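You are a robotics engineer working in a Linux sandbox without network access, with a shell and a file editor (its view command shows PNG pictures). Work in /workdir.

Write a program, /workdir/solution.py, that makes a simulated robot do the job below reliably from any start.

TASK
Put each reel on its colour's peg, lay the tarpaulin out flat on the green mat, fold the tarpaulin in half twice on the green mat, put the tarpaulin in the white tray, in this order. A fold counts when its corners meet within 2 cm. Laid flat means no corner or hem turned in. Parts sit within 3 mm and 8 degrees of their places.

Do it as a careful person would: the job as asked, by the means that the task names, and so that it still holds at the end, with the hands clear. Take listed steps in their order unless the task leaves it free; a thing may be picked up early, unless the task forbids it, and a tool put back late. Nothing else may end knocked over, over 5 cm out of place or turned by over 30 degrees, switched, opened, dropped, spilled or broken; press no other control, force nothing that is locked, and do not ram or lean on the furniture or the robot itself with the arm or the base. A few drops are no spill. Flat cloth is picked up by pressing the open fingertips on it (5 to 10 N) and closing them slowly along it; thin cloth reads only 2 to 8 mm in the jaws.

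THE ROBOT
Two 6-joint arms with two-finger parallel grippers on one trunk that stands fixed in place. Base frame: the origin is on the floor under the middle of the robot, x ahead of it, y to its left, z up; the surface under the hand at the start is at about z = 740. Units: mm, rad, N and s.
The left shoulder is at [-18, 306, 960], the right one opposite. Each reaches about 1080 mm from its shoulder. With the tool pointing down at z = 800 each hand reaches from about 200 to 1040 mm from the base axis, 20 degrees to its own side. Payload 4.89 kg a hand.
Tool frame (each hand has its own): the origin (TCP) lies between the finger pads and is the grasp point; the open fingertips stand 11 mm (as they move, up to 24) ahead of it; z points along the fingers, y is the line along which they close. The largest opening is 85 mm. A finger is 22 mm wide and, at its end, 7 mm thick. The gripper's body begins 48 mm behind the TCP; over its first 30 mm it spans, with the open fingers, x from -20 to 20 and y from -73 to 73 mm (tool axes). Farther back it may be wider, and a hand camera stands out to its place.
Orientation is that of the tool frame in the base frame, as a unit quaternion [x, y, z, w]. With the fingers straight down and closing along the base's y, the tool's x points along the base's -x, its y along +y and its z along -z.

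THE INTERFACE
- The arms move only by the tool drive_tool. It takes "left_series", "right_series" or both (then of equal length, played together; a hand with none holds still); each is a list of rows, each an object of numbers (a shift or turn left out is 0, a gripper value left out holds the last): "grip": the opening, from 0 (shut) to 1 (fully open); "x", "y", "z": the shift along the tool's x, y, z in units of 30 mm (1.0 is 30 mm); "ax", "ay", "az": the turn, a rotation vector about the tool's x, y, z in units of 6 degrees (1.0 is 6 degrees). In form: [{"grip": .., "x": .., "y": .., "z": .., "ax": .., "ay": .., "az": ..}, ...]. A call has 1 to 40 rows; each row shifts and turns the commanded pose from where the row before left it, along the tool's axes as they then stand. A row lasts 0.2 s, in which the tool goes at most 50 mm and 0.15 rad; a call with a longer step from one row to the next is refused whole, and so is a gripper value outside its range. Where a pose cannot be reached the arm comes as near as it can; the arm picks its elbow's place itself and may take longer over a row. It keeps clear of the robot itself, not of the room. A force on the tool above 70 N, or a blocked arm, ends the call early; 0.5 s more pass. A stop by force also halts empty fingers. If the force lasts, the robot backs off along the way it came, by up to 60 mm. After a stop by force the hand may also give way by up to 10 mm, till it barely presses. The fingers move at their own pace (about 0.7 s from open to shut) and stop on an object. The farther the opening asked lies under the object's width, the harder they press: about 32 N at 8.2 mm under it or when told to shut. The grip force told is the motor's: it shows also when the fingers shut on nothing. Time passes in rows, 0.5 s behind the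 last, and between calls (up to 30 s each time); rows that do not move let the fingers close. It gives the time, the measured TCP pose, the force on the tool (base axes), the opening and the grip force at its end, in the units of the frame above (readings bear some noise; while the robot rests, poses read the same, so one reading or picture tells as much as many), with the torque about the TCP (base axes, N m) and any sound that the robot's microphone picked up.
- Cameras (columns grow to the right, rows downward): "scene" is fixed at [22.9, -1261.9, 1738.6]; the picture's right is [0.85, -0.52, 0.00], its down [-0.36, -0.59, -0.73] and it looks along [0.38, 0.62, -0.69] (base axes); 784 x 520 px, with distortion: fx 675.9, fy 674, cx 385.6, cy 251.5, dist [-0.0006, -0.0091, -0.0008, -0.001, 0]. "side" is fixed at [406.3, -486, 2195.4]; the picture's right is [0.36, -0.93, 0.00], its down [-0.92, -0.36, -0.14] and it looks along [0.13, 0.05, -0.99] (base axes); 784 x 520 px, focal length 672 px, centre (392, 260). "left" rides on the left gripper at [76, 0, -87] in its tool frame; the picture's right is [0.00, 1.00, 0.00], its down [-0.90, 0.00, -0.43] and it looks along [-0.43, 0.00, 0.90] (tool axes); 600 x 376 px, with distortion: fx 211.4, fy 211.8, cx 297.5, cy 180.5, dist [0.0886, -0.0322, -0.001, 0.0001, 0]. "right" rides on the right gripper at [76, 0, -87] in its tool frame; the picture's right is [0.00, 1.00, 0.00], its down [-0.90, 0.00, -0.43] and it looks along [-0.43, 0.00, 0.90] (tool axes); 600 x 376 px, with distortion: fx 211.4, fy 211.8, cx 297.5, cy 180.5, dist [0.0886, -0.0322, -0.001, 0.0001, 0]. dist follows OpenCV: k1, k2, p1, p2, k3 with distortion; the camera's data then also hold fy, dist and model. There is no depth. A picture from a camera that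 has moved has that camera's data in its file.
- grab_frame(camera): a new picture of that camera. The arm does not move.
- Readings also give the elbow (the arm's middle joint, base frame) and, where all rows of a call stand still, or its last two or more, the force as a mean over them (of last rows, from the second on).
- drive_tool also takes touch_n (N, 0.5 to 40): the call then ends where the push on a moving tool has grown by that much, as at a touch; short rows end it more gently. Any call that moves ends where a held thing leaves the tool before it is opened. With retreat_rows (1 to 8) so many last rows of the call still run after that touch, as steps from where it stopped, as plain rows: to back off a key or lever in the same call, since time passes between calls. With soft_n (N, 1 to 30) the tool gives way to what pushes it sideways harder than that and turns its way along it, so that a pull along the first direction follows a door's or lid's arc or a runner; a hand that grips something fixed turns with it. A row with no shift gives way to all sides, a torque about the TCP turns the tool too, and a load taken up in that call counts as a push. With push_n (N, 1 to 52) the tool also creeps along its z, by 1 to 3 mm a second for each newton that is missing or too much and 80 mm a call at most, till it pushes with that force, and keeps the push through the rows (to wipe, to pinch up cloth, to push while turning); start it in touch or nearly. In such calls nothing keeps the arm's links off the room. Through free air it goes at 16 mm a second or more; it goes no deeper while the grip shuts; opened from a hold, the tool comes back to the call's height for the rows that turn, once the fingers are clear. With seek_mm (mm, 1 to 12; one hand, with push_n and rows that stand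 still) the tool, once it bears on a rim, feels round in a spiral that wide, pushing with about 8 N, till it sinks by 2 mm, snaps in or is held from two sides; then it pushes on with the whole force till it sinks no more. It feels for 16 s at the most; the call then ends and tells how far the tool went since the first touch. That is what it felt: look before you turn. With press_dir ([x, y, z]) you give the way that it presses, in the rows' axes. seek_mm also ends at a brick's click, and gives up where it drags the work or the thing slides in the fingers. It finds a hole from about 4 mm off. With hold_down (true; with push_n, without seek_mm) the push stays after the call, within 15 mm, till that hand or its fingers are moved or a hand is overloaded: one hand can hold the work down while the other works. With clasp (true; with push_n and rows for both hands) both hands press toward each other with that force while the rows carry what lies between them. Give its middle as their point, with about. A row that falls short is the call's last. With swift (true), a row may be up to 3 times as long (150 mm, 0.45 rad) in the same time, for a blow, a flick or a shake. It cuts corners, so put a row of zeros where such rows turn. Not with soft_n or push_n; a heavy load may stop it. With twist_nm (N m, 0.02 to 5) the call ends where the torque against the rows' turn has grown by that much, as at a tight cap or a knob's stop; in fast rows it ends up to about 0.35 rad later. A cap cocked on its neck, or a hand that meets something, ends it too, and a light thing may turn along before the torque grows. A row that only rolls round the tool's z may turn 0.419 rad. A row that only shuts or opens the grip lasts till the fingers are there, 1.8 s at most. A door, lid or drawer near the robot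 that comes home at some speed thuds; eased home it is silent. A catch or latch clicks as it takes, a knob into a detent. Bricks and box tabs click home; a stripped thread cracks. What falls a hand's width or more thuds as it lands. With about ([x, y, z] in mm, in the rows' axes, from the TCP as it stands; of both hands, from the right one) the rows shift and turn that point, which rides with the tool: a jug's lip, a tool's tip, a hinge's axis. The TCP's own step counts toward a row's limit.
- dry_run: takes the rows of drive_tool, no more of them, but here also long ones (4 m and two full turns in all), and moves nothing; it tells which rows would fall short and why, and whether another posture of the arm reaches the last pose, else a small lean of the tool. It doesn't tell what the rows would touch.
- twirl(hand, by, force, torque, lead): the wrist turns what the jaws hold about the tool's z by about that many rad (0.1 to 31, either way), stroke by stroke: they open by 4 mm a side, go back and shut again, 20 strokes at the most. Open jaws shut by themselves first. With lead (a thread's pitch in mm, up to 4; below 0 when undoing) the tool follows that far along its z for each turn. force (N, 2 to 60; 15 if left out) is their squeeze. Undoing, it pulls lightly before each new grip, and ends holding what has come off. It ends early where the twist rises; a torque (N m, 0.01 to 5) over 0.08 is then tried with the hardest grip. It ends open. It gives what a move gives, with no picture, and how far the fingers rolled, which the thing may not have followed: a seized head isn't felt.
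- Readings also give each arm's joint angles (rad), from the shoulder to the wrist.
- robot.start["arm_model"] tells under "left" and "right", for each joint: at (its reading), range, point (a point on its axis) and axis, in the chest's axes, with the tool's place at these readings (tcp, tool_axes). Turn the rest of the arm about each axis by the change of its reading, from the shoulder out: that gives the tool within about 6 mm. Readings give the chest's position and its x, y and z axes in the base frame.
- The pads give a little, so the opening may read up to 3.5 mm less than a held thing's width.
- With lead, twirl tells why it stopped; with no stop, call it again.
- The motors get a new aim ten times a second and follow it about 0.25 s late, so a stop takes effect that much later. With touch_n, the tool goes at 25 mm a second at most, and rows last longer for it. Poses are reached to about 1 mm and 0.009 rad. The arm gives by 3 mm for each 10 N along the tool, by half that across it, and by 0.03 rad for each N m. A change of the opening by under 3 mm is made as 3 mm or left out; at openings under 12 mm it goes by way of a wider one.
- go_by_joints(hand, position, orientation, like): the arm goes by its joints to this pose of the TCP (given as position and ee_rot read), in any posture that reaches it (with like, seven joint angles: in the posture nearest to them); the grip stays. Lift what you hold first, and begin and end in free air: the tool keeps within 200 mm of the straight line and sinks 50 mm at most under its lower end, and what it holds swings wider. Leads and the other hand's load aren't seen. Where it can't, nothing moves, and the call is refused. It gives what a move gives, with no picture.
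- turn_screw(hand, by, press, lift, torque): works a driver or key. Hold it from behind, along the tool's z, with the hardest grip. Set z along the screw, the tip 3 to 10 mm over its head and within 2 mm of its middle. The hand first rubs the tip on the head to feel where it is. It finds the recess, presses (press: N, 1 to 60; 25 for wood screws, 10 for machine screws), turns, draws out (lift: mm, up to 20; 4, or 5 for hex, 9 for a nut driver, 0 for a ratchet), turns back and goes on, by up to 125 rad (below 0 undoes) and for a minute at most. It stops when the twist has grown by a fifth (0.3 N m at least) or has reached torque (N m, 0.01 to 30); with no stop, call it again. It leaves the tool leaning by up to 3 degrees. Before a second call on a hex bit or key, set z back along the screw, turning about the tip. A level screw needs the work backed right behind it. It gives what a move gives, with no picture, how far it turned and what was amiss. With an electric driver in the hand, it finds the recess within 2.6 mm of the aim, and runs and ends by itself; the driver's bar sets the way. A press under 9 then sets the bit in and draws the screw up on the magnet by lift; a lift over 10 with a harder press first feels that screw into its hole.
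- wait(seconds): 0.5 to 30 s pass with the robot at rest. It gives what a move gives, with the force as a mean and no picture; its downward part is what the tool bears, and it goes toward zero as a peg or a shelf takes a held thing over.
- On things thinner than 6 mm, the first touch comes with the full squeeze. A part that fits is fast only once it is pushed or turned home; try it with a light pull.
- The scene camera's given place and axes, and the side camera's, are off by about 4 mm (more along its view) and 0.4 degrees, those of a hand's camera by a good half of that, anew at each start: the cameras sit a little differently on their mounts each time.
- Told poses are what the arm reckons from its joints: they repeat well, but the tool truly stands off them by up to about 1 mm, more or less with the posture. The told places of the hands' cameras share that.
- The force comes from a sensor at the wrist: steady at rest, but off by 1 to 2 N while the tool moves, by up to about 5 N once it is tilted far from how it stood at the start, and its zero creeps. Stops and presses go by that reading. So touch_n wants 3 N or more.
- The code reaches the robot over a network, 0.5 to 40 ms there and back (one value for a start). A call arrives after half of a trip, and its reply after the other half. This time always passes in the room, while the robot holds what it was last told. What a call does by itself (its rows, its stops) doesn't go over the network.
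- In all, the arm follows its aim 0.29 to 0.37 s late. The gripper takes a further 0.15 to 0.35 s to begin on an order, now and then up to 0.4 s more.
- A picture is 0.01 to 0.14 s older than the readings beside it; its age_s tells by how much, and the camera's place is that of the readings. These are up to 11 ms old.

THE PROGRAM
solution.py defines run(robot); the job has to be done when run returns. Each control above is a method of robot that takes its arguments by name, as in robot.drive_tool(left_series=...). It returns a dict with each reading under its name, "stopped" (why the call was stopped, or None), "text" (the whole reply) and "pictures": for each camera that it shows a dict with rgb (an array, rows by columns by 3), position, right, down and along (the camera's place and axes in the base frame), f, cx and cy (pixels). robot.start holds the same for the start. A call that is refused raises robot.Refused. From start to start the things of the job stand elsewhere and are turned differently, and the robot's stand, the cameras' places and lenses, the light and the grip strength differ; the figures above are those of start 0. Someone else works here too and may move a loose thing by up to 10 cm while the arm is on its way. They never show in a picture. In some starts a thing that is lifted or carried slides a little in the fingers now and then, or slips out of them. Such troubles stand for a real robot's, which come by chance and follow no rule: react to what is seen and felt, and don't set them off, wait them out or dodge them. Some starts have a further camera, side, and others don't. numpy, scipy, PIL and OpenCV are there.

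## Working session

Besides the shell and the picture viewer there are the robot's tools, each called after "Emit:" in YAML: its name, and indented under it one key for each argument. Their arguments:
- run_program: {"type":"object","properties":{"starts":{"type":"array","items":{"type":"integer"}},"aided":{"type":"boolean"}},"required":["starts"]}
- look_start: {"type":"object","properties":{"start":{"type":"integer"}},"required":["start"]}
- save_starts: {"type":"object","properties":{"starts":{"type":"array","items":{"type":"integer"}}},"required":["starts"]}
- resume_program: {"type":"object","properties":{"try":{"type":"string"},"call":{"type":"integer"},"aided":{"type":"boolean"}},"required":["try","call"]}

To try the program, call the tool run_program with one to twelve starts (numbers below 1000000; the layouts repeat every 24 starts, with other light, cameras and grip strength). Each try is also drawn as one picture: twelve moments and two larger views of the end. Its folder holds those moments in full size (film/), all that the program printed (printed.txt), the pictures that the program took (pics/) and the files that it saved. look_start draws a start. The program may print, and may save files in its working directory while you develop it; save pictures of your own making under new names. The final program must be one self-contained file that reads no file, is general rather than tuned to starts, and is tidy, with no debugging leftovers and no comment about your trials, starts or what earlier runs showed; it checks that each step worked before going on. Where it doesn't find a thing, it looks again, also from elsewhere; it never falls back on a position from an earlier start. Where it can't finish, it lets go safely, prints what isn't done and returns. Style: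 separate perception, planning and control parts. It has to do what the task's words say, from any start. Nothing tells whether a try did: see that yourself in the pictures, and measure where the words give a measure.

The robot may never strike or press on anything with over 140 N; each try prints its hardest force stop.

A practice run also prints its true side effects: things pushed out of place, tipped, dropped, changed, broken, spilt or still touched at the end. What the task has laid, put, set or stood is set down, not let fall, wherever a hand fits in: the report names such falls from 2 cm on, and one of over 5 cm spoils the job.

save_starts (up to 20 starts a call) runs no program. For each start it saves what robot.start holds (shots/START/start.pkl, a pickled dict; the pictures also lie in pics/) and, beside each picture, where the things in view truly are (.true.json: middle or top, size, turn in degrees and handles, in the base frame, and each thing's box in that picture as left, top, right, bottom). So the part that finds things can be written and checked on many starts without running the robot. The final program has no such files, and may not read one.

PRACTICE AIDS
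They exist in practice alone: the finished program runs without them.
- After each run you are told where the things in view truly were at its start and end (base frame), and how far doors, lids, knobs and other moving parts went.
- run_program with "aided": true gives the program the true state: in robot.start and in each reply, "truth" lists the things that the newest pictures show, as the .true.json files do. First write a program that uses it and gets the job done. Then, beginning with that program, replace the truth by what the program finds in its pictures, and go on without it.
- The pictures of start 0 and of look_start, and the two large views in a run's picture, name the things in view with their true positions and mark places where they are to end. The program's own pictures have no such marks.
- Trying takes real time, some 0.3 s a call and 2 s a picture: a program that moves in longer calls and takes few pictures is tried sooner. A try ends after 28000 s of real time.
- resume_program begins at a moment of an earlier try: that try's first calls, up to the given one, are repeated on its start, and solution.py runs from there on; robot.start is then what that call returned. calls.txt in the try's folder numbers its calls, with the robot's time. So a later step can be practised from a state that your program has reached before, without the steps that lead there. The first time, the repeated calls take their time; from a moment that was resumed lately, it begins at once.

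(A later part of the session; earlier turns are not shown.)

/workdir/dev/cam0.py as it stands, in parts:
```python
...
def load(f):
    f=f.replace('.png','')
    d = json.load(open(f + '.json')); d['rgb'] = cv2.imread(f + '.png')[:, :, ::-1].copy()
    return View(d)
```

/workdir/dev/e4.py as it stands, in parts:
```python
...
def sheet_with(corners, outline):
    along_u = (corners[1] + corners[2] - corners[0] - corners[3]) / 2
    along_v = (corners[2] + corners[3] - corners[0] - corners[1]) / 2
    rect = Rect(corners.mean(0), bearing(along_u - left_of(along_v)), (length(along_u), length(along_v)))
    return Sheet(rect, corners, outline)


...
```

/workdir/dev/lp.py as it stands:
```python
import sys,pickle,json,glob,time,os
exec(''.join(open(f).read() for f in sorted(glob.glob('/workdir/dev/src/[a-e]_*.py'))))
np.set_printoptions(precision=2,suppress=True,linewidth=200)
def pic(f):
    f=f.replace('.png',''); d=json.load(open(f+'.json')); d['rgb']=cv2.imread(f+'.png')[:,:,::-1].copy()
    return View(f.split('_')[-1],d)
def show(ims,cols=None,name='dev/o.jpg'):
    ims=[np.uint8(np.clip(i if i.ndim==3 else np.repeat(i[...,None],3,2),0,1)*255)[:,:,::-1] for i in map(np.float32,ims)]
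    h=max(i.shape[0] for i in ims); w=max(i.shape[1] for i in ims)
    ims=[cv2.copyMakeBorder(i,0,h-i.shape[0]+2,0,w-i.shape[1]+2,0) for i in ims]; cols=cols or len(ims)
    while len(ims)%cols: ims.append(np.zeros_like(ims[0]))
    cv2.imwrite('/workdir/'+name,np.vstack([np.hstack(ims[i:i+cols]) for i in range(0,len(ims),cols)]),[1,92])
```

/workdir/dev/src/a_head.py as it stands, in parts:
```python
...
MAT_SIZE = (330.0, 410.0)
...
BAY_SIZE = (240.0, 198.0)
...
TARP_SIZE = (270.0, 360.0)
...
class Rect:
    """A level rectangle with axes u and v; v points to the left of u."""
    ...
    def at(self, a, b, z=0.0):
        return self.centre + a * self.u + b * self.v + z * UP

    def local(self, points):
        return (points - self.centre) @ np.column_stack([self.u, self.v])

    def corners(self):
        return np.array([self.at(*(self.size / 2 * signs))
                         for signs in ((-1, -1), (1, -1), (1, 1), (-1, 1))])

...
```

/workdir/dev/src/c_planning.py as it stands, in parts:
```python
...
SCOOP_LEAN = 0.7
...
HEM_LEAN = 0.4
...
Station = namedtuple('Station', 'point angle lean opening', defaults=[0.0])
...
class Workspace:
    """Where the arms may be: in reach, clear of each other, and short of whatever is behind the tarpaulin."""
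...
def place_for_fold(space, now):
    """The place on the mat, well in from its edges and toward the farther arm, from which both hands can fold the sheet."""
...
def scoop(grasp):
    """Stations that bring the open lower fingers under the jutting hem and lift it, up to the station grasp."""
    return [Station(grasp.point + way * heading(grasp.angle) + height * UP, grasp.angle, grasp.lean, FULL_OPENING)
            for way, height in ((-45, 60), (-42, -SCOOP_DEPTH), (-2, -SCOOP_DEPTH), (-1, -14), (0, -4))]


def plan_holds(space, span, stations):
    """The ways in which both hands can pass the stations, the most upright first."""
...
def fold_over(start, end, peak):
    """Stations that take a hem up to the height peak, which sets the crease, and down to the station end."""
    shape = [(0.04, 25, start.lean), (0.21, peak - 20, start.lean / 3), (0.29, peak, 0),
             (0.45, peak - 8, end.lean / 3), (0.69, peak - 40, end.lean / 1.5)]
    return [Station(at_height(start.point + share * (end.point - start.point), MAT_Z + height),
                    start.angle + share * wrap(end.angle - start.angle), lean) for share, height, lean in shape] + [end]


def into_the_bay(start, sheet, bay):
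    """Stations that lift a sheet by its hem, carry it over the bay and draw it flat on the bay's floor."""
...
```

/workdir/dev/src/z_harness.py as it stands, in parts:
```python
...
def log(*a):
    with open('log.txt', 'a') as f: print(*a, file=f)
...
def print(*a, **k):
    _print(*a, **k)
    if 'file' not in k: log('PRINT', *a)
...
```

Emit:
run_program:
  starts: [0,5,8,11,6,9]
  aided: true

```text
start 0: the program ran to its end; ended at 196 s after 111 calls; force stops 0; side effects: none; picture: runs/027_start0/film.png
truly, at the start (base frame, mm): red strap reel middle [610.0, -623.0, 755.0], turned -151.0 degrees; yellow strap reel middle [541.0, -532.0, 755.0], turned -167.0 degrees; green strap reel middle [606.0, -323.0, 755.0], turned -153.0 degrees; black strap reel middle [485.0, -445.0, 755.0], turned 73.0 degrees; tarpaulin middle [882.0, -227.0, 741.0], its own corners [[1109.0, -261.0, 745.0], [856.0, -9.0, 743.0], [664.0, -189.0, 745.0], [917.0, -445.0, 741.0]], 100% lying open; green mat top [636.0, -438.0, 742.0], turned -135.0 degrees; white tray top [430.0, -706.0, 745.0], turned -135.0 degrees; white tray middle [403.0, -679.0, 758.0], turned -135.0 degrees; bearing packet middle [308.0, -810.0, 749.0], turned -141.0 degrees; spare servo middle [232.0, -733.0, 750.0], turned -127.0 degrees; spares box left side middle [231.0, -849.0, 741.0], turned to -0.0 degrees (shut 90.0, open 0.0); spares box left back ear middle [293.0, -912.0, 741.0], turned to 0.0 degrees (shut 90.0, open 0.0); spares box left front ear middle [168.0, -786.0, 741.0], turned to -0.0 degrees (shut 90.0, open 0.0)
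truly, at the end (base frame, mm): red strap reel middle [365.0, -538.0, 758.0], turned -150.0 degrees; yellow strap reel middle [331.0, -573.0, 758.0], turned -167.0 degrees; green strap reel middle [297.0, -608.0, 758.0], turned -152.0 degrees; black strap reel middle [261.0, -642.0, 758.0], turned 73.0 degrees; tarpaulin middle [495.0, -442.0, 743.0], its own corners [[532.0, -607.0, 743.0], [533.0, -594.0, 743.0], [344.0, -406.0, 731.0], [344.0, -414.0, 740.0]], 52% lying open; green mat top [636.0, -438.0, 742.0], turned -135.0 degrees; white tray top [430.0, -705.0, 745.0], turned -135.0 degrees; white tray middle [403.0, -679.0, 758.0], turned -135.0 degrees
truly, parts that move: spares box left side turns from 90 (shut) to 0 (open) degrees: -0 at the start, -0 to -0 on the way, -0 at the end; spares box left back ear turns from 90 (shut) to 0 (open) degrees: 0 at the start, 0 to 0 on the way, 0 at the end; spares box left front ear turns from 90 (shut) to 0 (open) degrees: -0 at the start, -0 to -0 on the way, -0 at the end; spares box inner wall turns from 90 (shut) to 0 (open) degrees: -0 at the start, -0 to -0 on the way, -0 at the end; spares box wall top turns from 90 (shut) to 0 (open) degrees: -0 at the start, -0 to -0 on the way, -0 at the end; spares box front wall turns from 90 (shut) to 0 (open) degrees: -0 at the start, -0 to -0 on the way, -0 at the end; spares box left lid wing turns from 90 (shut) to 0 (open) degrees: 0 at the start, 0 to 0 on the way, 0 at the end
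Stopped: the hands cannot reach the hem at the table's edge.
Not done: the second fold; the tarpaulin in the tray.

start 5: the program ran to its end; ended at 309 s after 174 calls; force stops 0; side effects: none; picture: runs/027_start5/film.png
truly, at the start (base frame, mm): red strap reel middle [605.0, 229.0, 755.0], turned 138.0 degrees; yellow strap reel middle [571.0, 157.0, 755.0], turned -148.0 degrees; green strap reel middle [695.0, 210.0, 755.0], turned -138.0 degrees; black strap reel middle [743.0, 138.0, 755.0], turned 52.0 degrees; tarpaulin middle [664.0, 613.0, 741.0], its own corners [[843.0, 749.0, 758.0], [490.0, 748.0, 739.0], [485.0, 478.0, 744.0], [846.0, 488.0, 742.0]], 100% lying open; green mat top [660.0, 290.0, 742.0], turned -90.0 degrees; white tray top [703.0, -45.0, 745.0], turned -90.0 degrees; white tray middle [665.0, -45.0, 758.0], turned -90.0 degrees; spare servo middle [582.0, -205.0, 750.0], turned -82.0 degrees; bearing packet middle [690.0, -205.0, 749.0], turned -96.0 degrees; spares box left front ear middle [575.0, -287.0, 741.0], turned to -0.0 degrees (shut 90.0, open 0.0); spares box left side middle [664.0, -287.0, 741.0], turned to -0.0 degrees (shut 90.0, open 0.0)
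truly, at the end (base frame, mm): red strap reel middle [541.0, 28.0, 758.0], turned 137.0 degrees; yellow strap reel middle [540.0, -21.0, 758.0], turned -148.0 degrees; green strap reel middle [541.0, -70.0, 758.0], turned -137.0 degrees; black strap reel middle [541.0, -119.0, 758.0], turned 51.0 degrees; tarpaulin middle [705.0, -49.0, 752.0], its own corners [[639.0, 41.0, 749.0], [641.0, 35.0, 748.0], [642.0, 29.0, 746.0], [653.0, 26.0, 746.0]], 25% lying open; green mat top [660.0, 290.0, 742.0], turned -90.0 degrees; white tray top [703.0, -45.0, 745.0], turned -90.0 degrees; spares box left front ear middle [575.0, -287.0, 741.0], turned to -0.0 degrees (shut 90.0, open 0.0); spares box inner wall middle [516.0, -400.0, 741.0], turned to -0.0 degrees (shut 90.0, open 0.0); spare servo middle [582.0, -205.0, 750.0], turned -82.0 degrees; spares box wall top middle [545.0, -400.0, 741.0], turned to -0.0 degrees (shut 90.0, open 0.0); spares box front wall middle [575.0, -400.0, 741.0], turned to -0.0 degrees (shut 90.0, open 0.0); spares box left side middle [664.0, -287.0, 741.0], turned to -0.0 degrees (shut 90.0, open 0.0); spares box middle [664.0, -400.0, 741.0], turned -90.0 degrees; bearing packet middle [690.0, -205.0, 749.0], turned -96.0 degrees; spares box right front ear middle [575.0, -513.0, 741.0], turned to -0.0 degrees (shut 90.0, open 0.0)
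truly, parts that move: spares box left front ear turns from 90 (shut) to 0 (open) degrees: -0 at the start, -0 to -0 on the way, -0 at the end; spares box left side turns from 90 (shut) to 0 (open) degrees: -0 at the start, -0 to -0 on the way, -0 at the end; spares box inner wall turns from 90 (shut) to 0 (open) degrees: -0 at the start, -0 to -0 on the way, -0 at the end; spares box wall top turns from 90 (shut) to 0 (open) degrees: -0 at the start, -0 to -0 on the way, -0 at the end; spares box front wall turns from 90 (shut) to 0 (open) degrees: -0 at the start, -0 to -0 on the way, -0 at the end; spares box left back ear turns from 90 (shut) to 0 (open) degrees: 0 at the start, 0 to 0 on the way, 0 at the end; spares box left lid wing turns from 90 (shut) to 0 (open) degrees: 0 at the start, 0 to 0 on the way, 0 at the end; spares box right front ear turns from 90 (shut) to 0 (open) degrees: -0 at the start, -0 to -0 on the way, -0 at the end
Done.

start 8: the program ran to its end; ended at 314 s after 171 calls; force stops 0; side effects: none; picture: runs/027_start8/film.png
truly, at the start (base frame, mm): red strap reel middle [565.0, 50.0, 755.0], turned -35.0 degrees; yellow strap reel middle [624.0, 30.0, 755.0], turned 26.0 degrees; green strap reel middle [508.0, 64.0, 755.0], turned -41.0 degrees; black strap reel middle [523.0, 129.0, 755.0], turned -4.0 degrees; tarpaulin middle [512.0, 474.0, 741.0], its own corners [[688.0, 596.0, 727.0], [359.0, 597.0, 713.0], [326.0, 350.0, 738.0], [687.0, 342.0, 744.0]], 98% lying open; green mat top [560.0, 140.0, 742.0], turned -90.0 degrees; white tray top [603.0, -195.0, 745.0], turned -90.0 degrees; white tray middle [565.0, -195.0, 758.0], turned -90.0 degrees; bearing packet middle [590.0, -355.0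, 749.0], turned -96.0 degrees; spare servo middle [483.0, -354.0, 750.0], turned -82.0 degrees
truly, at the end (base frame, mm): red strap reel middle [441.0, -122.0, 758.0], turned -35.0 degrees; yellow strap reel middle [440.0, -170.0, 758.0], turned -16.0 degrees; green strap reel middle [441.0, -219.0, 758.0], turned -86.0 degrees; black strap reel middle [440.0, -268.0, 758.0], turned -17.0 degrees; tarpaulin middle [603.0, -200.0, 752.0], its own corners [[534.0, -111.0, 750.0], [536.0, -118.0, 749.0], [535.0, -125.0, 746.0], [542.0, -128.0, 746.0]], 26% lying open; green mat top [560.0, 140.0, 742.0], turned -90.0 degrees; white tray top [603.0, -195.0, 745.0], turned -90.0 degrees; spares box left front ear middle [475.0, -437.0, 741.0], turned to -0.0 degrees (shut 90.0, open 0.0); spares box front wall middle [475.0, -550.0, 741.0], turned to -0.0 degrees (shut 90.0, open 0.0); spares box wall top middle [445.0, -550.0, 741.0], turned to -0.0 degrees (shut 90.0, open 0.0); spares box inner wall middle [416.0, -550.0, 741.0], turned to -0.0 degrees (shut 90.0, open 0.0); spare servo middle [483.0, -354.0, 750.0], turned -82.0 degrees; spares box left side middle [564.0, -437.0, 741.0], turned to -0.0 degrees (shut 90.0, open 0.0); spares box middle [564.0, -550.0, 741.0], turned -90.0 degrees; bearing packet middle [590.0, -355.0, 749.0], turned -96.0 degrees; spares box right front ear middle [475.0, -663.0, 741.0], turned to -0.0 degrees (shut 90.0, open 0.0)
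truly, parts that move: spares box left front ear turns from 90 (shut) to 0 (open) degrees: -0 at the start, -0 to -0 on the way, -0 at the end; spares box left side turns from 90 (shut) to 0 (open) degrees: -0 at the start, -0 to -0 on the way, -0 at the end; spares box inner wall turns from 90 (shut) to 0 (open) degrees: -0 at the start, -0 to -0 on the way, -0 at the end; spares box wall top turns from 90 (shut) to 0 (open) degrees: -0 at the start, -0 to -0 on the way, -0 at the end; spares box front wall turns from 90 (shut) to 0 (open) degrees: -0 at the start, -0 to -0 on the way, -0 at the end; spares box left back ear turns from 90 (shut) to 0 (open) degrees: 0 at the start, 0 to 0 on the way, 0 at the end; spares box left lid wing turns from 90 (shut) to 0 (open) degrees: 0 at the start, 0 to 0 on the way, 0 at the end; spares box right front ear turns from 90 (shut) to 0 (open) degrees: -0 at the start, -0 to -0 on the way, -0 at the end
Done.

start 11: the program ran to its end; ended at 127 s after 80 calls; force stops 0; side effects: none; picture: runs/027_start11/film.png
truly, at the start (base frame, mm): red strap reel middle [861.0, 227.0, 755.0], turned 114.0 degrees; yellow strap reel middle [831.0, 55.0, 755.0], turned -160.0 degrees; green strap reel middle [770.0, 235.0, 755.0], turned -39.0 degrees; black strap reel middle [821.0, 147.0, 755.0], turned 113.0 degrees; tarpaulin middle [860.0, 553.0, 741.0], its own corners [[1050.0, 689.0, 740.0], [690.0, 696.0, 736.0], [675.0, 426.0, 744.0], [1036.0, 419.0, 741.0]], 100% lying open; green mat top [810.0, 240.0, 742.0], turned -90.0 degrees; white tray top [853.0, -95.0, 745.0], turned -90.0 degrees; white tray middle [815.0, -95.0, 758.0], turned -90.0 degrees; spare servo middle [732.0, -255.0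, 750.0], turned -82.0 degrees; spares box left front ear middle [725.0, -337.0, 741.0], turned to -0.0 degrees (shut 90.0, open 0.0); bearing packet middle [840.0, -255.0, 749.0], turned -96.0 degrees
truly, at the end (base frame, mm): red strap reel middle [690.0, -22.0, 758.0], turned 114.0 degrees; yellow strap reel middle [690.0, -71.0, 758.0], turned -161.0 degrees; green strap reel middle [691.0, -120.0, 758.0], turned -47.0 degrees; black strap reel middle [690.0, -169.0, 758.0], turned 113.0 degrees; tarpaulin middle [860.0, 553.0, 741.0], its own corners [[1050.0, 689.0, 740.0], [690.0, 696.0, 736.0], [675.0, 426.0, 744.0], [1036.0, 419.0, 741.0]], 100% lying open; green mat top [810.0, 240.0, 742.0], turned -90.0 degrees; white tray top [853.0, -95.0, 745.0], turned -90.0 degrees; spare servo middle [732.0, -255.0, 750.0], turned -82.0 degrees; spares box left front ear middle [725.0, -337.0, 741.0], turned to -0.0 degrees (shut 90.0, open 0.0); spares box inner wall middle [666.0, -450.0, 741.0], turned to -0.0 degrees (shut 90.0, open 0.0)
truly, parts that move: spares box left front ear turns from 90 (shut) to 0 (open) degrees: -0 at the start, -0 to -0 on the way, -0 at the end; spares box left side turns from 90 (shut) to 0 (open) degrees: -0 at the start, -0 to -0 on the way, -0 at the end; spares box inner wall turns from 90 (shut) to 0 (open) degrees: -0 at the start, -0 to -0 on the way, -0 at the end; spares box wall top turns from 90 (shut) to 0 (open) degrees: -0 at the start, -0 to -0 on the way, -0 at the end; spares box front wall turns from 90 (shut) to 0 (open) degrees: -0 at the start, -0 to -0 on the way, -0 at the end; spares box left back ear turns from 90 (shut) to 0 (open) degrees: 0 at the start, 0 to 0 on the way, 0 at the end; spares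 box left lid wing turns from 90 (shut) to 0 (open) degrees: 0 at the start, 0 to 0 on the way, 0 at the end
Stopped: the hands cannot reach the tarpaulin where they would have to.
Not done: laying the tarpaulin out; the first fold; the second fold; the tarpaulin in the tray.

start 6: the program ran to its end; ended at 307 s after 169 calls; force stops 0; side effects: none; picture: runs/027_start6/film.png
truly, at the start (base frame, mm): red strap reel middle [785.0, 91.0, 755.0], turned -55.0 degrees; yellow strap reel middle [732.0, 235.0, 755.0], turned -132.0 degrees; green strap reel middle [707.0, 154.0, 755.0], turned -127.0 degrees; black strap reel middle [874.0, 143.0, 755.0], turned -52.0 degrees; tarpaulin middle [765.0, 554.0, 741.0], its own corners [[952.0, 693.0, 736.0], [592.0, 693.0, 737.0], [583.0, 423.0, 744.0], [944.0, 424.0, 743.0]], 100% lying open; green mat top [760.0, 240.0, 742.0], turned -90.0 degrees; white tray top [803.0, -95.0, 745.0], turned -90.0 degrees; white tray middle [765.0, -95.0, 758.0], turned -90.0 degrees; spare servo middle [682.0, -255.0, 750.0], turned -82.0 degrees; bearing packet middle [790.0, -255.0, 749.0], turned -96.0 degrees; spares box left front ear middle [675.0, -337.0, 741.0], turned to -0.0 degrees (shut 90.0, open 0.0)
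truly, at the end (base frame, mm): red strap reel middle [640.0, -21.0, 758.0], turned -54.0 degrees; yellow strap reel middle [640.0, -70.0, 758.0], turned -132.0 degrees; green strap reel middle [640.0, -119.0, 758.0], turned -127.0 degrees; black strap reel middle [640.0, -168.0, 758.0], turned -52.0 degrees; tarpaulin middle [807.0, -103.0, 751.0], its own corners [[744.0, -10.0, 749.0], [743.0, -17.0, 748.0], [741.0, -29.0, 746.0], [752.0, -32.0, 746.0]], 24% lying open; green mat top [760.0, 240.0, 742.0], turned -90.0 degrees; white tray top [803.0, -95.0, 745.0], turned -90.0 degrees; spare servo middle [682.0, -255.0, 750.0], turned -82.0 degrees; spares box left front ear middle [675.0, -337.0, 741.0], turned to -0.0 degrees (shut 90.0, open 0.0); spares box inner wall middle [616.0, -450.0, 741.0], turned to -0.0 degrees (shut 90.0, open 0.0); spares box wall top middle [645.0, -450.0, 741.0], turned to -0.0 degrees (shut 90.0, open 0.0); spares box front wall middle [675.0, -450.0, 741.0], turned to -0.0 degrees (shut 90.0, open 0.0); spares box left side middle [764.0, -337.0, 741.0], turned to -0.0 degrees (shut 90.0, open 0.0)
truly, parts that move: spares box left front ear turns from 90 (shut) to 0 (open) degrees: -0 at the start, -0 to -0 on the way, -0 at the end; spares box left side turns from 90 (shut) to 0 (open) degrees: -0 at the start, -0 to -0 on the way, -0 at the end; spares box inner wall turns from 90 (shut) to 0 (open) degrees: -0 at the start, -0 to -0 on the way, -0 at the end; spares box wall top turns from 90 (shut) to 0 (open) degrees: -0 at the start, -0 to -0 on the way, -0 at the end; spares box front wall turns from 90 (shut) to 0 (open) degrees: -0 at the start, -0 to -0 on the way, -0 at the end; spares box left back ear turns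 from 90 (shut) to 0 (open) degrees: 0 at the start, 0 to 0 on the way, 0 at the end; spares box left lid wing turns from 90 (shut) to 0 (open) degrees: 0 at the start, 0 to 0 on the way, 0 at the end; spares box back wall turns from 90 (shut) to 0 (open) degrees: -0 at the start, -0 to -0 on the way, -0 at the end
Done.

start 9: the program ran to its end; ended at 363 s after 202 calls; force stops 0; side effects: none; picture: runs/027_start9/film.png
truly, at the start (base frame, mm): red strap reel middle [661.0, 23.0, 755.0], turned -153.0 degrees; yellow strap reel middle [770.0, 134.0, 755.0], turned 167.0 degrees; green strap reel middle [615.0, 103.0, 755.0], turned 127.0 degrees; black strap reel middle [768.0, -3.0, 755.0], turned 47.0 degrees; tarpaulin middle [662.0, 459.0, 741.0], its own corners [[853.0, 591.0, 736.0], [494.0, 596.0, 734.0], [476.0, 336.0, 740.0], [836.0, 325.0, 743.0]], 100% lying open; green mat top [710.0, 140.0, 742.0], turned -90.0 degrees; white tray top [753.0, -195.0, 745.0], turned -90.0 degrees; white tray middle [715.0, -195.0, 758.0], turned -90.0 degrees; spare servo middle [632.0, -355.0, 750.0], turned -82.0 degrees; bearing packet middle [740.0, -355.0, 749.0], turned -96.0 degrees; spares box left front ear middle [625.0, -437.0, 741.0], turned to -0.0 degrees (shut 90.0, open 0.0)
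truly, at the end (base frame, mm): red strap reel middle [590.0, -121.0, 758.0], turned -153.0 degrees; yellow strap reel middle [589.0, -170.0, 758.0], turned 165.0 degrees; green strap reel middle [589.0, -219.0, 758.0], turned 134.0 degrees; black strap reel middle [590.0, -267.0, 758.0], turned 47.0 degrees; tarpaulin middle [754.0, -203.0, 752.0], its own corners [[690.0, -108.0, 747.0], [692.0, -115.0, 747.0], [690.0, -128.0, 746.0], [701.0, -131.0, 746.0]], 24% lying open; green mat top [710.0, 140.0, 742.0], turned -90.0 degrees; white tray top [753.0, -195.0, 745.0], turned -90.0 degrees; spares box inner wall middle [566.0, -550.0, 741.0], turned to -0.0 degrees (shut 90.0, open 0.0); spares box left front ear middle [625.0, -437.0, 741.0], turned to -0.0 degrees (shut 90.0, open 0.0); spares box wall top middle [595.0, -550.0, 741.0], turned to -0.0 degrees (shut 90.0, open 0.0); spare servo middle [632.0, -355.0, 750.0], turned -82.0 degrees; spares box front wall middle [625.0, -550.0, 741.0], turned to -0.0 degrees (shut 90.0, open 0.0); spares box left side middle [714.0, -437.0, 741.0], turned to -0.0 degrees (shut 90.0, open 0.0); spares box middle [714.0, -550.0, 741.0], turned -90.0 degrees; spares box right front ear middle [625.0, -663.0, 741.0], turned to -0.0 degrees (shut 90.0, open 0.0); bearing packet middle [740.0, -355.0, 749.0], turned -96.0 degrees
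truly, parts that move: spares box left front ear turns from 90 (shut) to 0 (open) degrees: -0 at the start, -0 to -0 on the way, -0 at the end; spares box left side turns from 90 (shut) to 0 (open) degrees: -0 at the start, -0 to -0 on the way, -0 at the end; spares box inner wall turns from 90 (shut) to 0 (open) degrees: -0 at the start, -0 to -0 on the way, -0 at the end; spares box wall top turns from 90 (shut) to 0 (open) degrees: -0 at the start, -0 to -0 on the way, -0 at the end; spares box front wall turns from 90 (shut) to 0 (open) degrees: -0 at the start, -0 to -0 on the way, -0 at the end; spares box left back ear turns from 90 (shut) to 0 (open) degrees: 0 at the start, 0 to 0 on the way, 0 at the end; spares box left lid wing turns from 90 (shut) to 0 (open) degrees: 0 at the start, 0 to 0 on the way, 0 at the end; spares box right front ear turns from 90 (shut) to 0 (open) degrees: -0 at the start, -0 to -0 on the way, -0 at the end
The green reel: the fingers missed it.
Done.
```

```bash
cd /workdir; cat > dev/lg.sh <<'EOF'
#!/bin/bash
for d in /workdir/runs/$1*; do grep -E "^(${P:-LAYOUT|TARP f[12]|OFFS|WANT|HOLD|SHIFT|PRINT|CRASH|TENT|END})" $d/log.txt | sed -e 's/np.float64//g; s/array//g; s/ exp \[\[[^]]*\][^]]*\]\]//; s/ top \([0-9.]*\) open [0-9.]* {.*} MAX/ top \1 MAX/; s/ true .*span/ span/; s/, /,/g' | cut -c1-${2:-200}; grep STOP $d/log.txt | cut -c1-300; done
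EOF
dev/lg.sh 027; grep dry runs/027_start0/log.txt | sort | uniq -c
```

```text
LAYOUT 0 {} 19:50:53
TENT 0 seen [[-6.9,-2.4],[-6.2,9.4]] span 249.6 open [2.4,2.4]
TARP f1 [[694,-571,743],[695,-557,744],[505,-367,743],[508,-377,745]] top 757.0 MAX 14.1
SHIFT [-7.4  8.  -0. ] [-0.7 -0.7 -0. ]
TARP f1 [[532,-607,743],[533,-594,743],[344,-406,731],[344,-414,740]] top 754.0 MAX 13.0
WANT {'left': [([0.1,1.9]),([ -2.4,-12.6])],'right': [([-4. , 5.9]),([-6.6,-8.6])]}
PRINT Stopped: the hands cannot reach the hem at the table's edge.
PRINT Not done: the second fold; the tarpaulin in the tray.
END 19:57:38 195.6
  #28 t55.4 r105 10 rows {'touch_n': 4} ('r', [261.9, -642.1, 773.9], [0.0, 0.4, 0.5], 28.8) STOP stopped in row 10 (right hand): the force on the tool changed by as much as was asked; the commanded pose now lies on the row's line, as far along as 
  #42 t76.0 r136 10 rows {'touch_n': 4} ('r', [297.3, -608.3, 774.1], [-0.3, 0.1, 2.0], 28.1) STOP stopped in row 10 (right hand): the force on the tool changed by as much as was asked; the commanded pose now lies on the row's line, as far along as 
  #56 t94.9 r166 10 rows {'touch_n': 4} ('r', [332.1, -573.2, 774.0], [0.2, 0.2, 0.0], 28.8) STOP stopped in row 10 (right hand): the force on the tool changed by as much as was asked; the commanded pose now lies on the row's line, as far along as 
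  #70 t115.2 r202 10 rows {'touch_n': 4} ('r', [366.6, -538.7, 800.5], [0.2, 0.1, -0.6], 28.1) STOP stopped in row 6 (right hand): the force on the tool changed by as much as was asked; the commanded pose now lies on the row's line, as far along as t
  #71 t117.1 r209 6 rows {'touch_n': 5} ('r', [366.1, -537.2, 776.6], [0.9, 0.1, -0.2], 28.1) STOP stopped in row 6 (right hand): the force on the tool changed by as much as was asked; the commanded pose now lies on the row's line, as far along as t
LAYOUT 11 {} 19:50:54
PRINT Stopped: the hands cannot reach the tarpaulin where they would have to.
PRINT Not done: laying the tarpaulin out; the first fold; the second fold; the tarpaulin in the tray.
END 19:54:57 127.3
  #31 t59.6 r119 10 rows {'touch_n': 4} ('l', [690.4, -168.9, 774.2], [0.2, 0.5, 0.7], 28.8) STOP stopped in row 10 (left hand): the force on the tool changed by as much as was asked; the commanded pose now lies on the row's line, as far along as t
  #45 t80.2 r156 9 rows {'touch_n': 4} ('l', [691.0, -119.2, 773.1], [0.1, 0.5, 0.1], 28.0) STOP stopped in row 9 (left hand): the force on the tool changed by as much as was asked; the commanded pose now lies on the row's line, as far along as th
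  #59 t97.5 r189 10 rows {'touch_n': 4} ('l', [689.7, -70.2, 774.2], [-0.1, 0.2, 1.0], 28.5) STOP stopped in row 10 (left hand): the force on the tool changed by as much as was asked; the commanded pose now lies on the row's line, as far along as t
  #73 t117.1 r225 10 rows {'touch_n': 4} ('l', [690.2, -21.4, 774.2], [0.3, 0.3, 0.5], 28.8) STOP stopped in row 10 (left hand): the force on the tool changed by as much as was asked; the commanded pose now lies on the row's line, as far along as t
LAYOUT 5 {} 19:50:53
TENT 0 seen [[-1.3,-12.2],[-6.2,6.2]] span 252.5 open [2.3,2.3]
TARP f1 [[791,272,744],[784,269,745],[515,270,745],[522,265,743]] top 758.0 MAX 8.8
SHIFT [ 9.9 -0.1  0. ] [-0.  1.  0.]
TARP f1 [[513,173,744],[521,175,745],[787,145,746],[781,150,743]] top 758.0 MAX 8.4
TARP f1 [[428,101,732],[435,105,736],[701,119,746],[694,124,743]] top 758.0 MAX 9.1
WANT {'left': [([ 1.1,12.6]),([-9.8,-0. ])],'right': [([ 9.2,13. ]),([-1.7, 0.3])]}
HOLD 131 {'left': (-0.1),'right': (0.2)} edge [[450.2 287. ] 0.2 [0. 0.]] open [2.3,2.7]
OFFS right [-5.6 -1. ] other [11.2 13.1] flap 24.3
OFFS right [3.2 7. ] other [11.2 20. ] flap 24.3
OFFS right [-1.4  5.3] other [ 5.4 20.7] flap 24.3
TARP f2 [[706,106,748],[706,113,747],[706,118,745],[698,122,743]] top 764.0 MAX 18.6
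TARP f2 [[572,291,748],[573,285,746],[572,279,745],[580,276,743]] top 760.0 MAX 17.7
TARP f2 [[429,290,738],[430,283,736],[429,278,733],[437,274,734]] top 760.0 MAX 18.3
HOLD 133 {'left': (-0.1),'right': (0.1)} edge [[450.2 287. ] 0.2 [0. 0.]] open [4.8,4.0]
TARP f2 [[639,41,749],[641,35,748],[642,29,746],[653,26,746]] top 765.0 MAX 20.7
PRINT Done.
END 20:04:25 308.7
  #31 t57.6 r113 10 rows {'touch_n': 4} ('l', [540.7, -118.8, 802.0], [0.2, -0.5, 0.0], 28.3) STOP stopped in row 5 (left hand): the force on the tool changed by as much as was asked; the commanded pose now lies on the row's line, as far along as th
  #32 t59.8 r116 7 rows {'touch_n': 5} ('l', [540.5, -118.8, 774.0], [-0.3, -0.4, 1.2], 28.3) STOP stopped in row 7 (left hand): the force on the tool changed by as much as was asked; the commanded pose now lies on the row's line, as far along as th
  #46 t80.2 r151 10 rows {'touch_n': 4} ('l', [540.4, -69.5, 774.3], [-0.3, -1.0, 0.5], 28.3) STOP stopped in row 10 (left hand): the force on the tool changed by as much as was asked; the commanded pose now lies on the row's line, as far along as t
  #60 t98.2 r183 10 rows {'touch_n': 4} ('l', [539.6, -20.9, 773.9], [0.1, -0.8, 1.2], 28.8) STOP stopped in row 10 (left hand): the force on the tool changed by as much as was asked; the commanded pose now lies on the row's line, as far along as t
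  #74 t116.8 r216 10 rows {'touch_n': 4} ('l', [540.5, 28.2, 773.9], [-0.5, -0.3, 1.0], 28.3) STOP stopped in row 10 (left hand): the force on the tool changed by as much as was asked; the commanded pose now lies on the row's line, as far along as t
LAYOUT 6 {} 19:50:54
TENT 0 seen [[-5.4,-8.0],[-7.6,2.0]] span 253.6 open [2.4,2.4]
TARP f1 [[889,242,743],[880,238,745],[611,241,745],[618,237,743]] top 758.0 MAX 10.0
SHIFT [11.2 -0.1  0. ] [-0.  1.  0.]
TARP f1 [[606,123,743],[615,127,745],[882,100,746],[876,104,743]] top 758.0 MAX 10.0
TARP f1 [[528,53,730],[536,58,736],[803,73,746],[795,76,743]] top 758.0 MAX 11.2
WANT {'left': [([ 1.8,14.7]),([-13.7,  2.7])],'right': [([12.9,15.2]),([-2.5, 3.2])]}
HOLD 132 {'left': (-0.0),'right': (0.6)} edge [[548.9 239. ] 0.2 [0. 0.]] open [2.8,3.6]
OFFS right [ 2.3 -2.2] other [19.8 11.1] flap 24.3
OFFS right [9.4 8.8] other [15.7 20.3] flap 24.3
OFFS right [-6.8 10.7] other [-3.9 25.1] flap 24.3
TARP f2 [[819,57,750],[819,63,748],[820,74,744],[810,76,743]] top 760.0 MAX 22.2
TARP f2 [[673,236,750],[672,231,747],[672,220,744],[682,218,743]] top 759.0 MAX 21.3
TARP f2 [[528,244,736],[528,238,733],[528,228,729],[536,224,732]] top 759.0 MAX 21.9
HOLD 121 {'left': (-0.0),'right': (0.1)} edge [[548.9 239. ] 0.2 [0. 0.]] open [4.4,4.8]
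TARP f2 [[744,-10,749],[743,-17,748],[741,-29,746],[752,-32,746]] top 773.0 MAX 23.6
PRINT Done.
END 20:05:15 306.8
  #31 t58.1 r128 10 rows {'touch_n': 4} ('l', [639.6, -168.0, 775.0], [0.0, 0.3, 1.1], 28.8) STOP stopped in row 10 (left hand): the force on the tool changed by as much as was asked; the commanded pose now lies on the row's line, as far along as t
  #45 t77.1 r161 10 rows {'touch_n': 4} ('l', [640.3, -118.4, 773.8], [0.3, 0.3, 1.2], 28.8) STOP stopped in row 10 (left hand): the force on the tool changed by as much as was asked; the commanded pose now lies on the row's line, as far along as t
  #59 t96.5 r195 10 rows {'touch_n': 4} ('l', [640.0, -69.2, 773.7], [0.4, -0.2, -0.2], 28.4) STOP stopped in row 10 (left hand): the force on the tool changed by as much as was asked; the commanded pose now lies on the row's line, as far along as t
  #73 t115.1 r230 10 rows {'touch_n': 4} ('l', [640.2, -20.6, 774.0], [0.5, 0.5, 0.3], 28.8) STOP stopped in row 10 (left hand): the force on the tool changed by as much as was asked; the commanded pose now lies on the row's line, as far along as t
LAYOUT 8 {} 19:50:53
TENT 0 seen [[-6.3,-5.5],[-8.9,0.3]] span 250.3 open [2.5,2.5]
TARP f1 [[690,217,743],[680,213,745],[412,222,745],[420,217,743]] top 758.0 MAX 11.0
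SHIFT [11.1 -0.2  0. ] [0. 1. 0.]
TARP f1 [[414,55,743],[424,56,745],[689,24,745],[682,29,743]] top 758.0 MAX 10.2
TARP f1 [[330,-50,733],[338,-46,739],[604,-26,745],[596,-22,743]] top 758.0 MAX 10.8
WANT {'left': [([ 1.1,12.4]),([-11.2,  1.7])],'right': [([10.2,13. ]),([-2.1, 2.3])]}
HOLD 131 {'left': (-0.0),'right': (0.1)} edge [[351.2 137. ] 0.1 [0. 0.]] open [2.5,2.8]
OFFS right [-4.1  1.1] other [13.4 13.1] flap 24.0
OFFS right [5.9 7. ] other [15.  21.8] flap 24.0
OFFS right [-0.8 10. ] other [ 4.7 23.8] flap 24.0
TARP f2 [[613,-37,747],[610,-30,746],[613,-23,745],[604,-20,743]] top 764.0 MAX 19.6
TARP f2 [[468,142,747],[471,136,746],[468,129,745],[476,126,743]] top 760.0 MAX 18.3
TARP f2 [[327,140,735],[329,133,734],[327,126,731],[335,123,733]] top 760.0 MAX 18.9
HOLD 128 {'left': (-0.0),'right': (0.1)} edge [[351.2 137. ] 0.1 [0. 0.]] open [4.7,4.0]
TARP f2 [[534,-111,750],[536,-118,749],[535,-125,746],[542,-128,746]] top 765.0 MAX 19.2
PRINT Done.
END 20:05:09 314.2
  #31 t58.0 r116 10 rows {'touch_n': 4} ('l', [440.8, -268.4, 774.4], [0.3, 0.7, 1.1], 28.5) STOP stopped in row 10 (left hand): the force on the tool changed by as much as was asked; the commanded pose now lies on the row's line, as far along as t
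  #45 t77.7 r150 10 rows {'touch_n': 4} ('l', [441.4, -220.3, 774.0], [0.3, 0.8, 0.7], 28.8) STOP stopped in row 10 (left hand): the force on the tool changed by as much as was asked; the commanded pose now lies on the row's line, as far along as t
  #59 t97.2 r185 10 rows {'touch_n': 4} ('l', [440.6, -170.3, 772.2], [0.2, 0.7, 0.7], 27.9) STOP stopped in row 10 (left hand): the force on the tool changed by as much as was asked; the commanded pose now lies on the row's line, as far along as t
  #73 t116.7 r221 10 rows {'touch_n': 4} ('l', [441.1, -121.4, 774.0], [-0.2, 0.6, 1.1], 28.8) STOP stopped in row 10 (left hand): the force on the tool changed by as much as was asked; the commanded pose now lies on the row's line, as far along as t
LAYOUT 9 {} 19:50:54
PRINT The green reel: the fingers missed it.
TENT 0 seen [[-5.9,-2.4],[-4.1,2.2]] span 252.4 open [2.2,2.2]
TARP f1 [[832,210,743],[820,206,745],[559,206,746],[563,203,743]] top 758.0 MAX 12.8
SHIFT [9.4 0.1 0. ] [-0.  1.  0.]
TARP f1 [[570,39,743],[583,41,745],[841,15,746],[838,18,743]] top 758.0 MAX 13.3
TARP f1 [[480,-52,734],[491,-48,740],[750,-27,746],[747,-25,743]] top 758.0 MAX 13.2
WANT {'left': [([ 1.5,13.3]),([-13.4,  3.3])],'right': [([12.3,14. ]),([-2.6, 3.9])]}
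HOLD 132 {'left': (-0.0),'right': (0.1)} edge [[499.2 137. ] 0.1 [0. 0.]] open [2.2,2.2]
OFFS right [-1.4 -0.6] other [18.7 11.9] flap 23.7
OFFS right [12.6  8.7] other [18.1 23.5] flap 23.7
OFFS right [-3.5 13.6] other [-1.7 27.7] flap 23.7
TARP f2 [[765,-37,746],[762,-30,745],[764,-21,744],[757,-20,743]] top 764.0 MAX 19.0
TARP f2 [[625,147,746],[628,141,745],[626,132,744],[633,131,743]] top 761.0 MAX 18.1
TARP f2 [[478,140,734],[480,133,733],[478,124,730],[485,123,732]] top 761.0 MAX 18.5
TARP f2 [[481,130,738],[483,123,737],[481,115,734],[488,113,735]] top 761.0 MAX 18.6
HOLD 124 {'left': (-0.0),'right': (0.1)} edge [[499.2 137. ] 0.1 [0. 0.]] open [4.1,4.4]
TARP f2 [[690,-108,747],[692,-115,747],[690,-128,746],[701,-131,746]] top 765.0 MAX 25.5
PRINT Done.
END 20:07:18 363.4
  #31 t59.6 r121 10 rows {'touch_n': 4} ('l', [590.8, -266.1, 773.6], [-0.5, -0.3, 1.2], 28.1) STOP stopped in row 10 (left hand): the force on the tool changed by as much as was asked; the commanded pose now lies on the row's line, as far along as t
  #54 t93.6 r175 10 rows {'touch_n': 4} ('l', [589.9, -217.8, 776.6], [-0.4, -0.2, 0.0], 28.5) STOP stopped in row 10 (left hand): the force on the tool changed by as much as was asked; the commanded pose now lies on the row's line, as far along as t
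  #82 t131.5 r239 10 rows {'touch_n': 4} ('l', [590.2, -119.3, 774.6], [-0.2, -0.1, 0.3], 28.9) STOP stopped in row 10 (left hand): the force on the tool changed by as much as was asked; the commanded pose now lies on the row's line, as far along as t
```

```bash
cd /workdir; grep -E '^SHEET|^SURVEY' runs/027_start0/log.txt runs/027_start11/log.txt | cut -c1-220; cat > dev/t15.py <<'EOF'
exec(open('/workdir/dev/lp.py').read())
np.set_printoptions(precision=2,suppress=True,linewidth=200)
def lay(k):
    T={}
    for f in glob.glob(f'shots/{k}/pics/*true.json'):
        for t in json.load(open(f))['things']: T.setdefault(t['name'],t)
    mat=Rect(T['green mat']['top'],math.radians(T['green mat']['yaw']+90),MAT_SIZE)
    s=pickle.load(open(f'shots/{k}/start.pkl','rb')); return mat,Workspace(s,mat,mat.at(0,312))
if __name__=='__main__':
  for k in (0,1,2,4,5,6,8,9,10,11,13):
    mat,space=lay(k)
    pl=place_for_fold(space,Rect(mat.at(0,312),mat.angle+math.pi/2,TARP_SIZE))
    print(k,mat.centre[:2],pl and mat.local(pl.centre))
    for side in (-97,-50,0,50,97):
        g=Station(mat.at(-215,side,745),mat.angle,SCOOP_LEAN); e=Station(mat.at(-235+275-24,side+10,754),mat.angle+0.1*(1 if k else -1),-HEM_LEAN)
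        def n(st): 
            h=next(plan_holds(space,131,st),None); return h and np.array(list(h.slants.values()))
        sh=sheet_with(Rect(mat.at(-170,side),mat.angle,(137,180)).corners(),None)
        print('   ',side,'scoop',n(scoop(g)),'fold',n(scoop(g)+fold_over(g,e,125)),'stow',n(scoop(g)+into_the_bay(g,sh,Rect(mat.at(43,-335),mat.angle,BAY_SIZE))))
        if k and side==-50: break
EOF
python3 dev/t15.py
```

```text
runs/027_start0/log.txt:SURVEY mat [[ 638.2 -441.3] -45.0 [330. 410.]] limit 417 bay [[ 432.6 -706.3] -45.3 [240. 198.]] tray [[ 405.9 -679.3] -45.3 [330. 210.]] {'yellow': array([ 541.5, -536.5]), 'green': array([ 609.4
runs/027_start0/log.txt:SHEET 0 [[ 627.6 -442. ] -46.1 [267.1 357.7]] exp [[ 629.6 -432.8] -45.0 [270. 360.]] [[410, -470], [591, -666], [846, -414], [664, -218]]
runs/027_start0/log.txt:SHEET 1 [[ 659.5 -404. ] 45.3 [180.4 276.6]] exp [[ 660.3 -398.6] 44.1 [178.9 270.6]] [[693, -570], [819, -436], [623, -240], [502, -370]]
runs/027_start0/log.txt:SHEET 1 [[ 497.3 -443. ] -44.1 [270.5 177.7]] exp [[ 494.4 -442.8] -46.5 [276.6 180.4]] [[343, -410], [531, -606], [656, -471], [460, -285]]
runs/027_start11/log.txt:SURVEY mat [[807.5 233. ] 0.0 [330. 410.]] limit 418 bay [[ 850.4 -101.7] -0.0 [240. 198.]] tray [[ 812.4 -101.7] -0.0 [330. 210.]] {'black': array([820.2, 141.9]), 'red': array([861.9, 224.3]), 
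0 [ 636. -438.] [-12.   0.]
    -97 scoop [ 0.3 -0.2] fold None stow None
    -50 scoop [ 0.1 -0. ] fold None stow None
    0 scoop [-0.   0.1] fold None stow None
    50 scoop [-0.   0.1] fold None stow None
    97 scoop [-0.   0.1] fold None stow None
1 [760. 190.] [-12.   0.]
    -97 scoop [-0.   0.1] fold [-0.   0.4] stow [-0.   0.1]
    -50 scoop [-0.   0.1] fold [-0.   0.6] stow [-0.   0.1]
2 [710. 240.] [-12.   0.]
    -97 scoop [-0.   0.1] fold [-0.   0.3] stow [-0.   0.1]
    -50 scoop [-0.   0.1] fold [-0.   0.4] stow [-0.   0.1]
4 [710. 290.] [-12.   0.]
    -97 scoop [-0.   0.1] fold [-0.   0.4] stow [-0.   0.1]
    -50 scoop [-0.   0.1] fold [-0.   0.6] stow [-0.   0.1]
5 [660. 290.] [-12.   0.]
    -97 scoop [-0.   0.1] fold [-0.   0.2] stow [-0.   0.1]
    -50 scoop [-0.2  0.3] fold [-0.2  0.3] stow [-0.2  0.3]
6 [760. 240.] [-12.   0.]
    -97 scoop [-0.   0.1] fold [-0.   0.6] stow [-0.   0.1]
    -50 scoop [-0.   0.1] fold None stow [-0.   0.1]
8 [560. 140.] [0. 0.]
    -97 scoop [-0.   0.1] fold [-0.   0.1] stow [-0.   0.1]
    -50 scoop [-0.   0.1] fold [-0.   0.1] stow [-0.   0.1]
9 [710. 140.] [-12.   0.]
    -97 scoop [-0.   0.1] fold [-0.   0.1] stow [-0.   0.1]
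    -50 scoop [-0.   0.1] fold [-0.   0.1] stow [-0.   0.1]
10 [710. 190.] [-12.   0.]
    -97 scoop [-0.   0.1] fold [-0.   0.1] stow [-0.   0.1]
    -50 scoop [-0.   0.1] fold [-0.   0.3] stow [-0.   0.1]
11 [810. 240.] None
    -97 scoop [-0.   0.1] fold None stow [-0.   0.1]
    -50 scoop [-0.   0.1] fold None stow [-0.   0.1]
13 [660. 190.] [-12.   0.]
    -97 scoop [-0.   0.1] fold [-0.   0.1] stow [-0.   0.1]
    -50 scoop [-0.   0.1] fold [-0.   0.1] stow [-0.   0.1]
```

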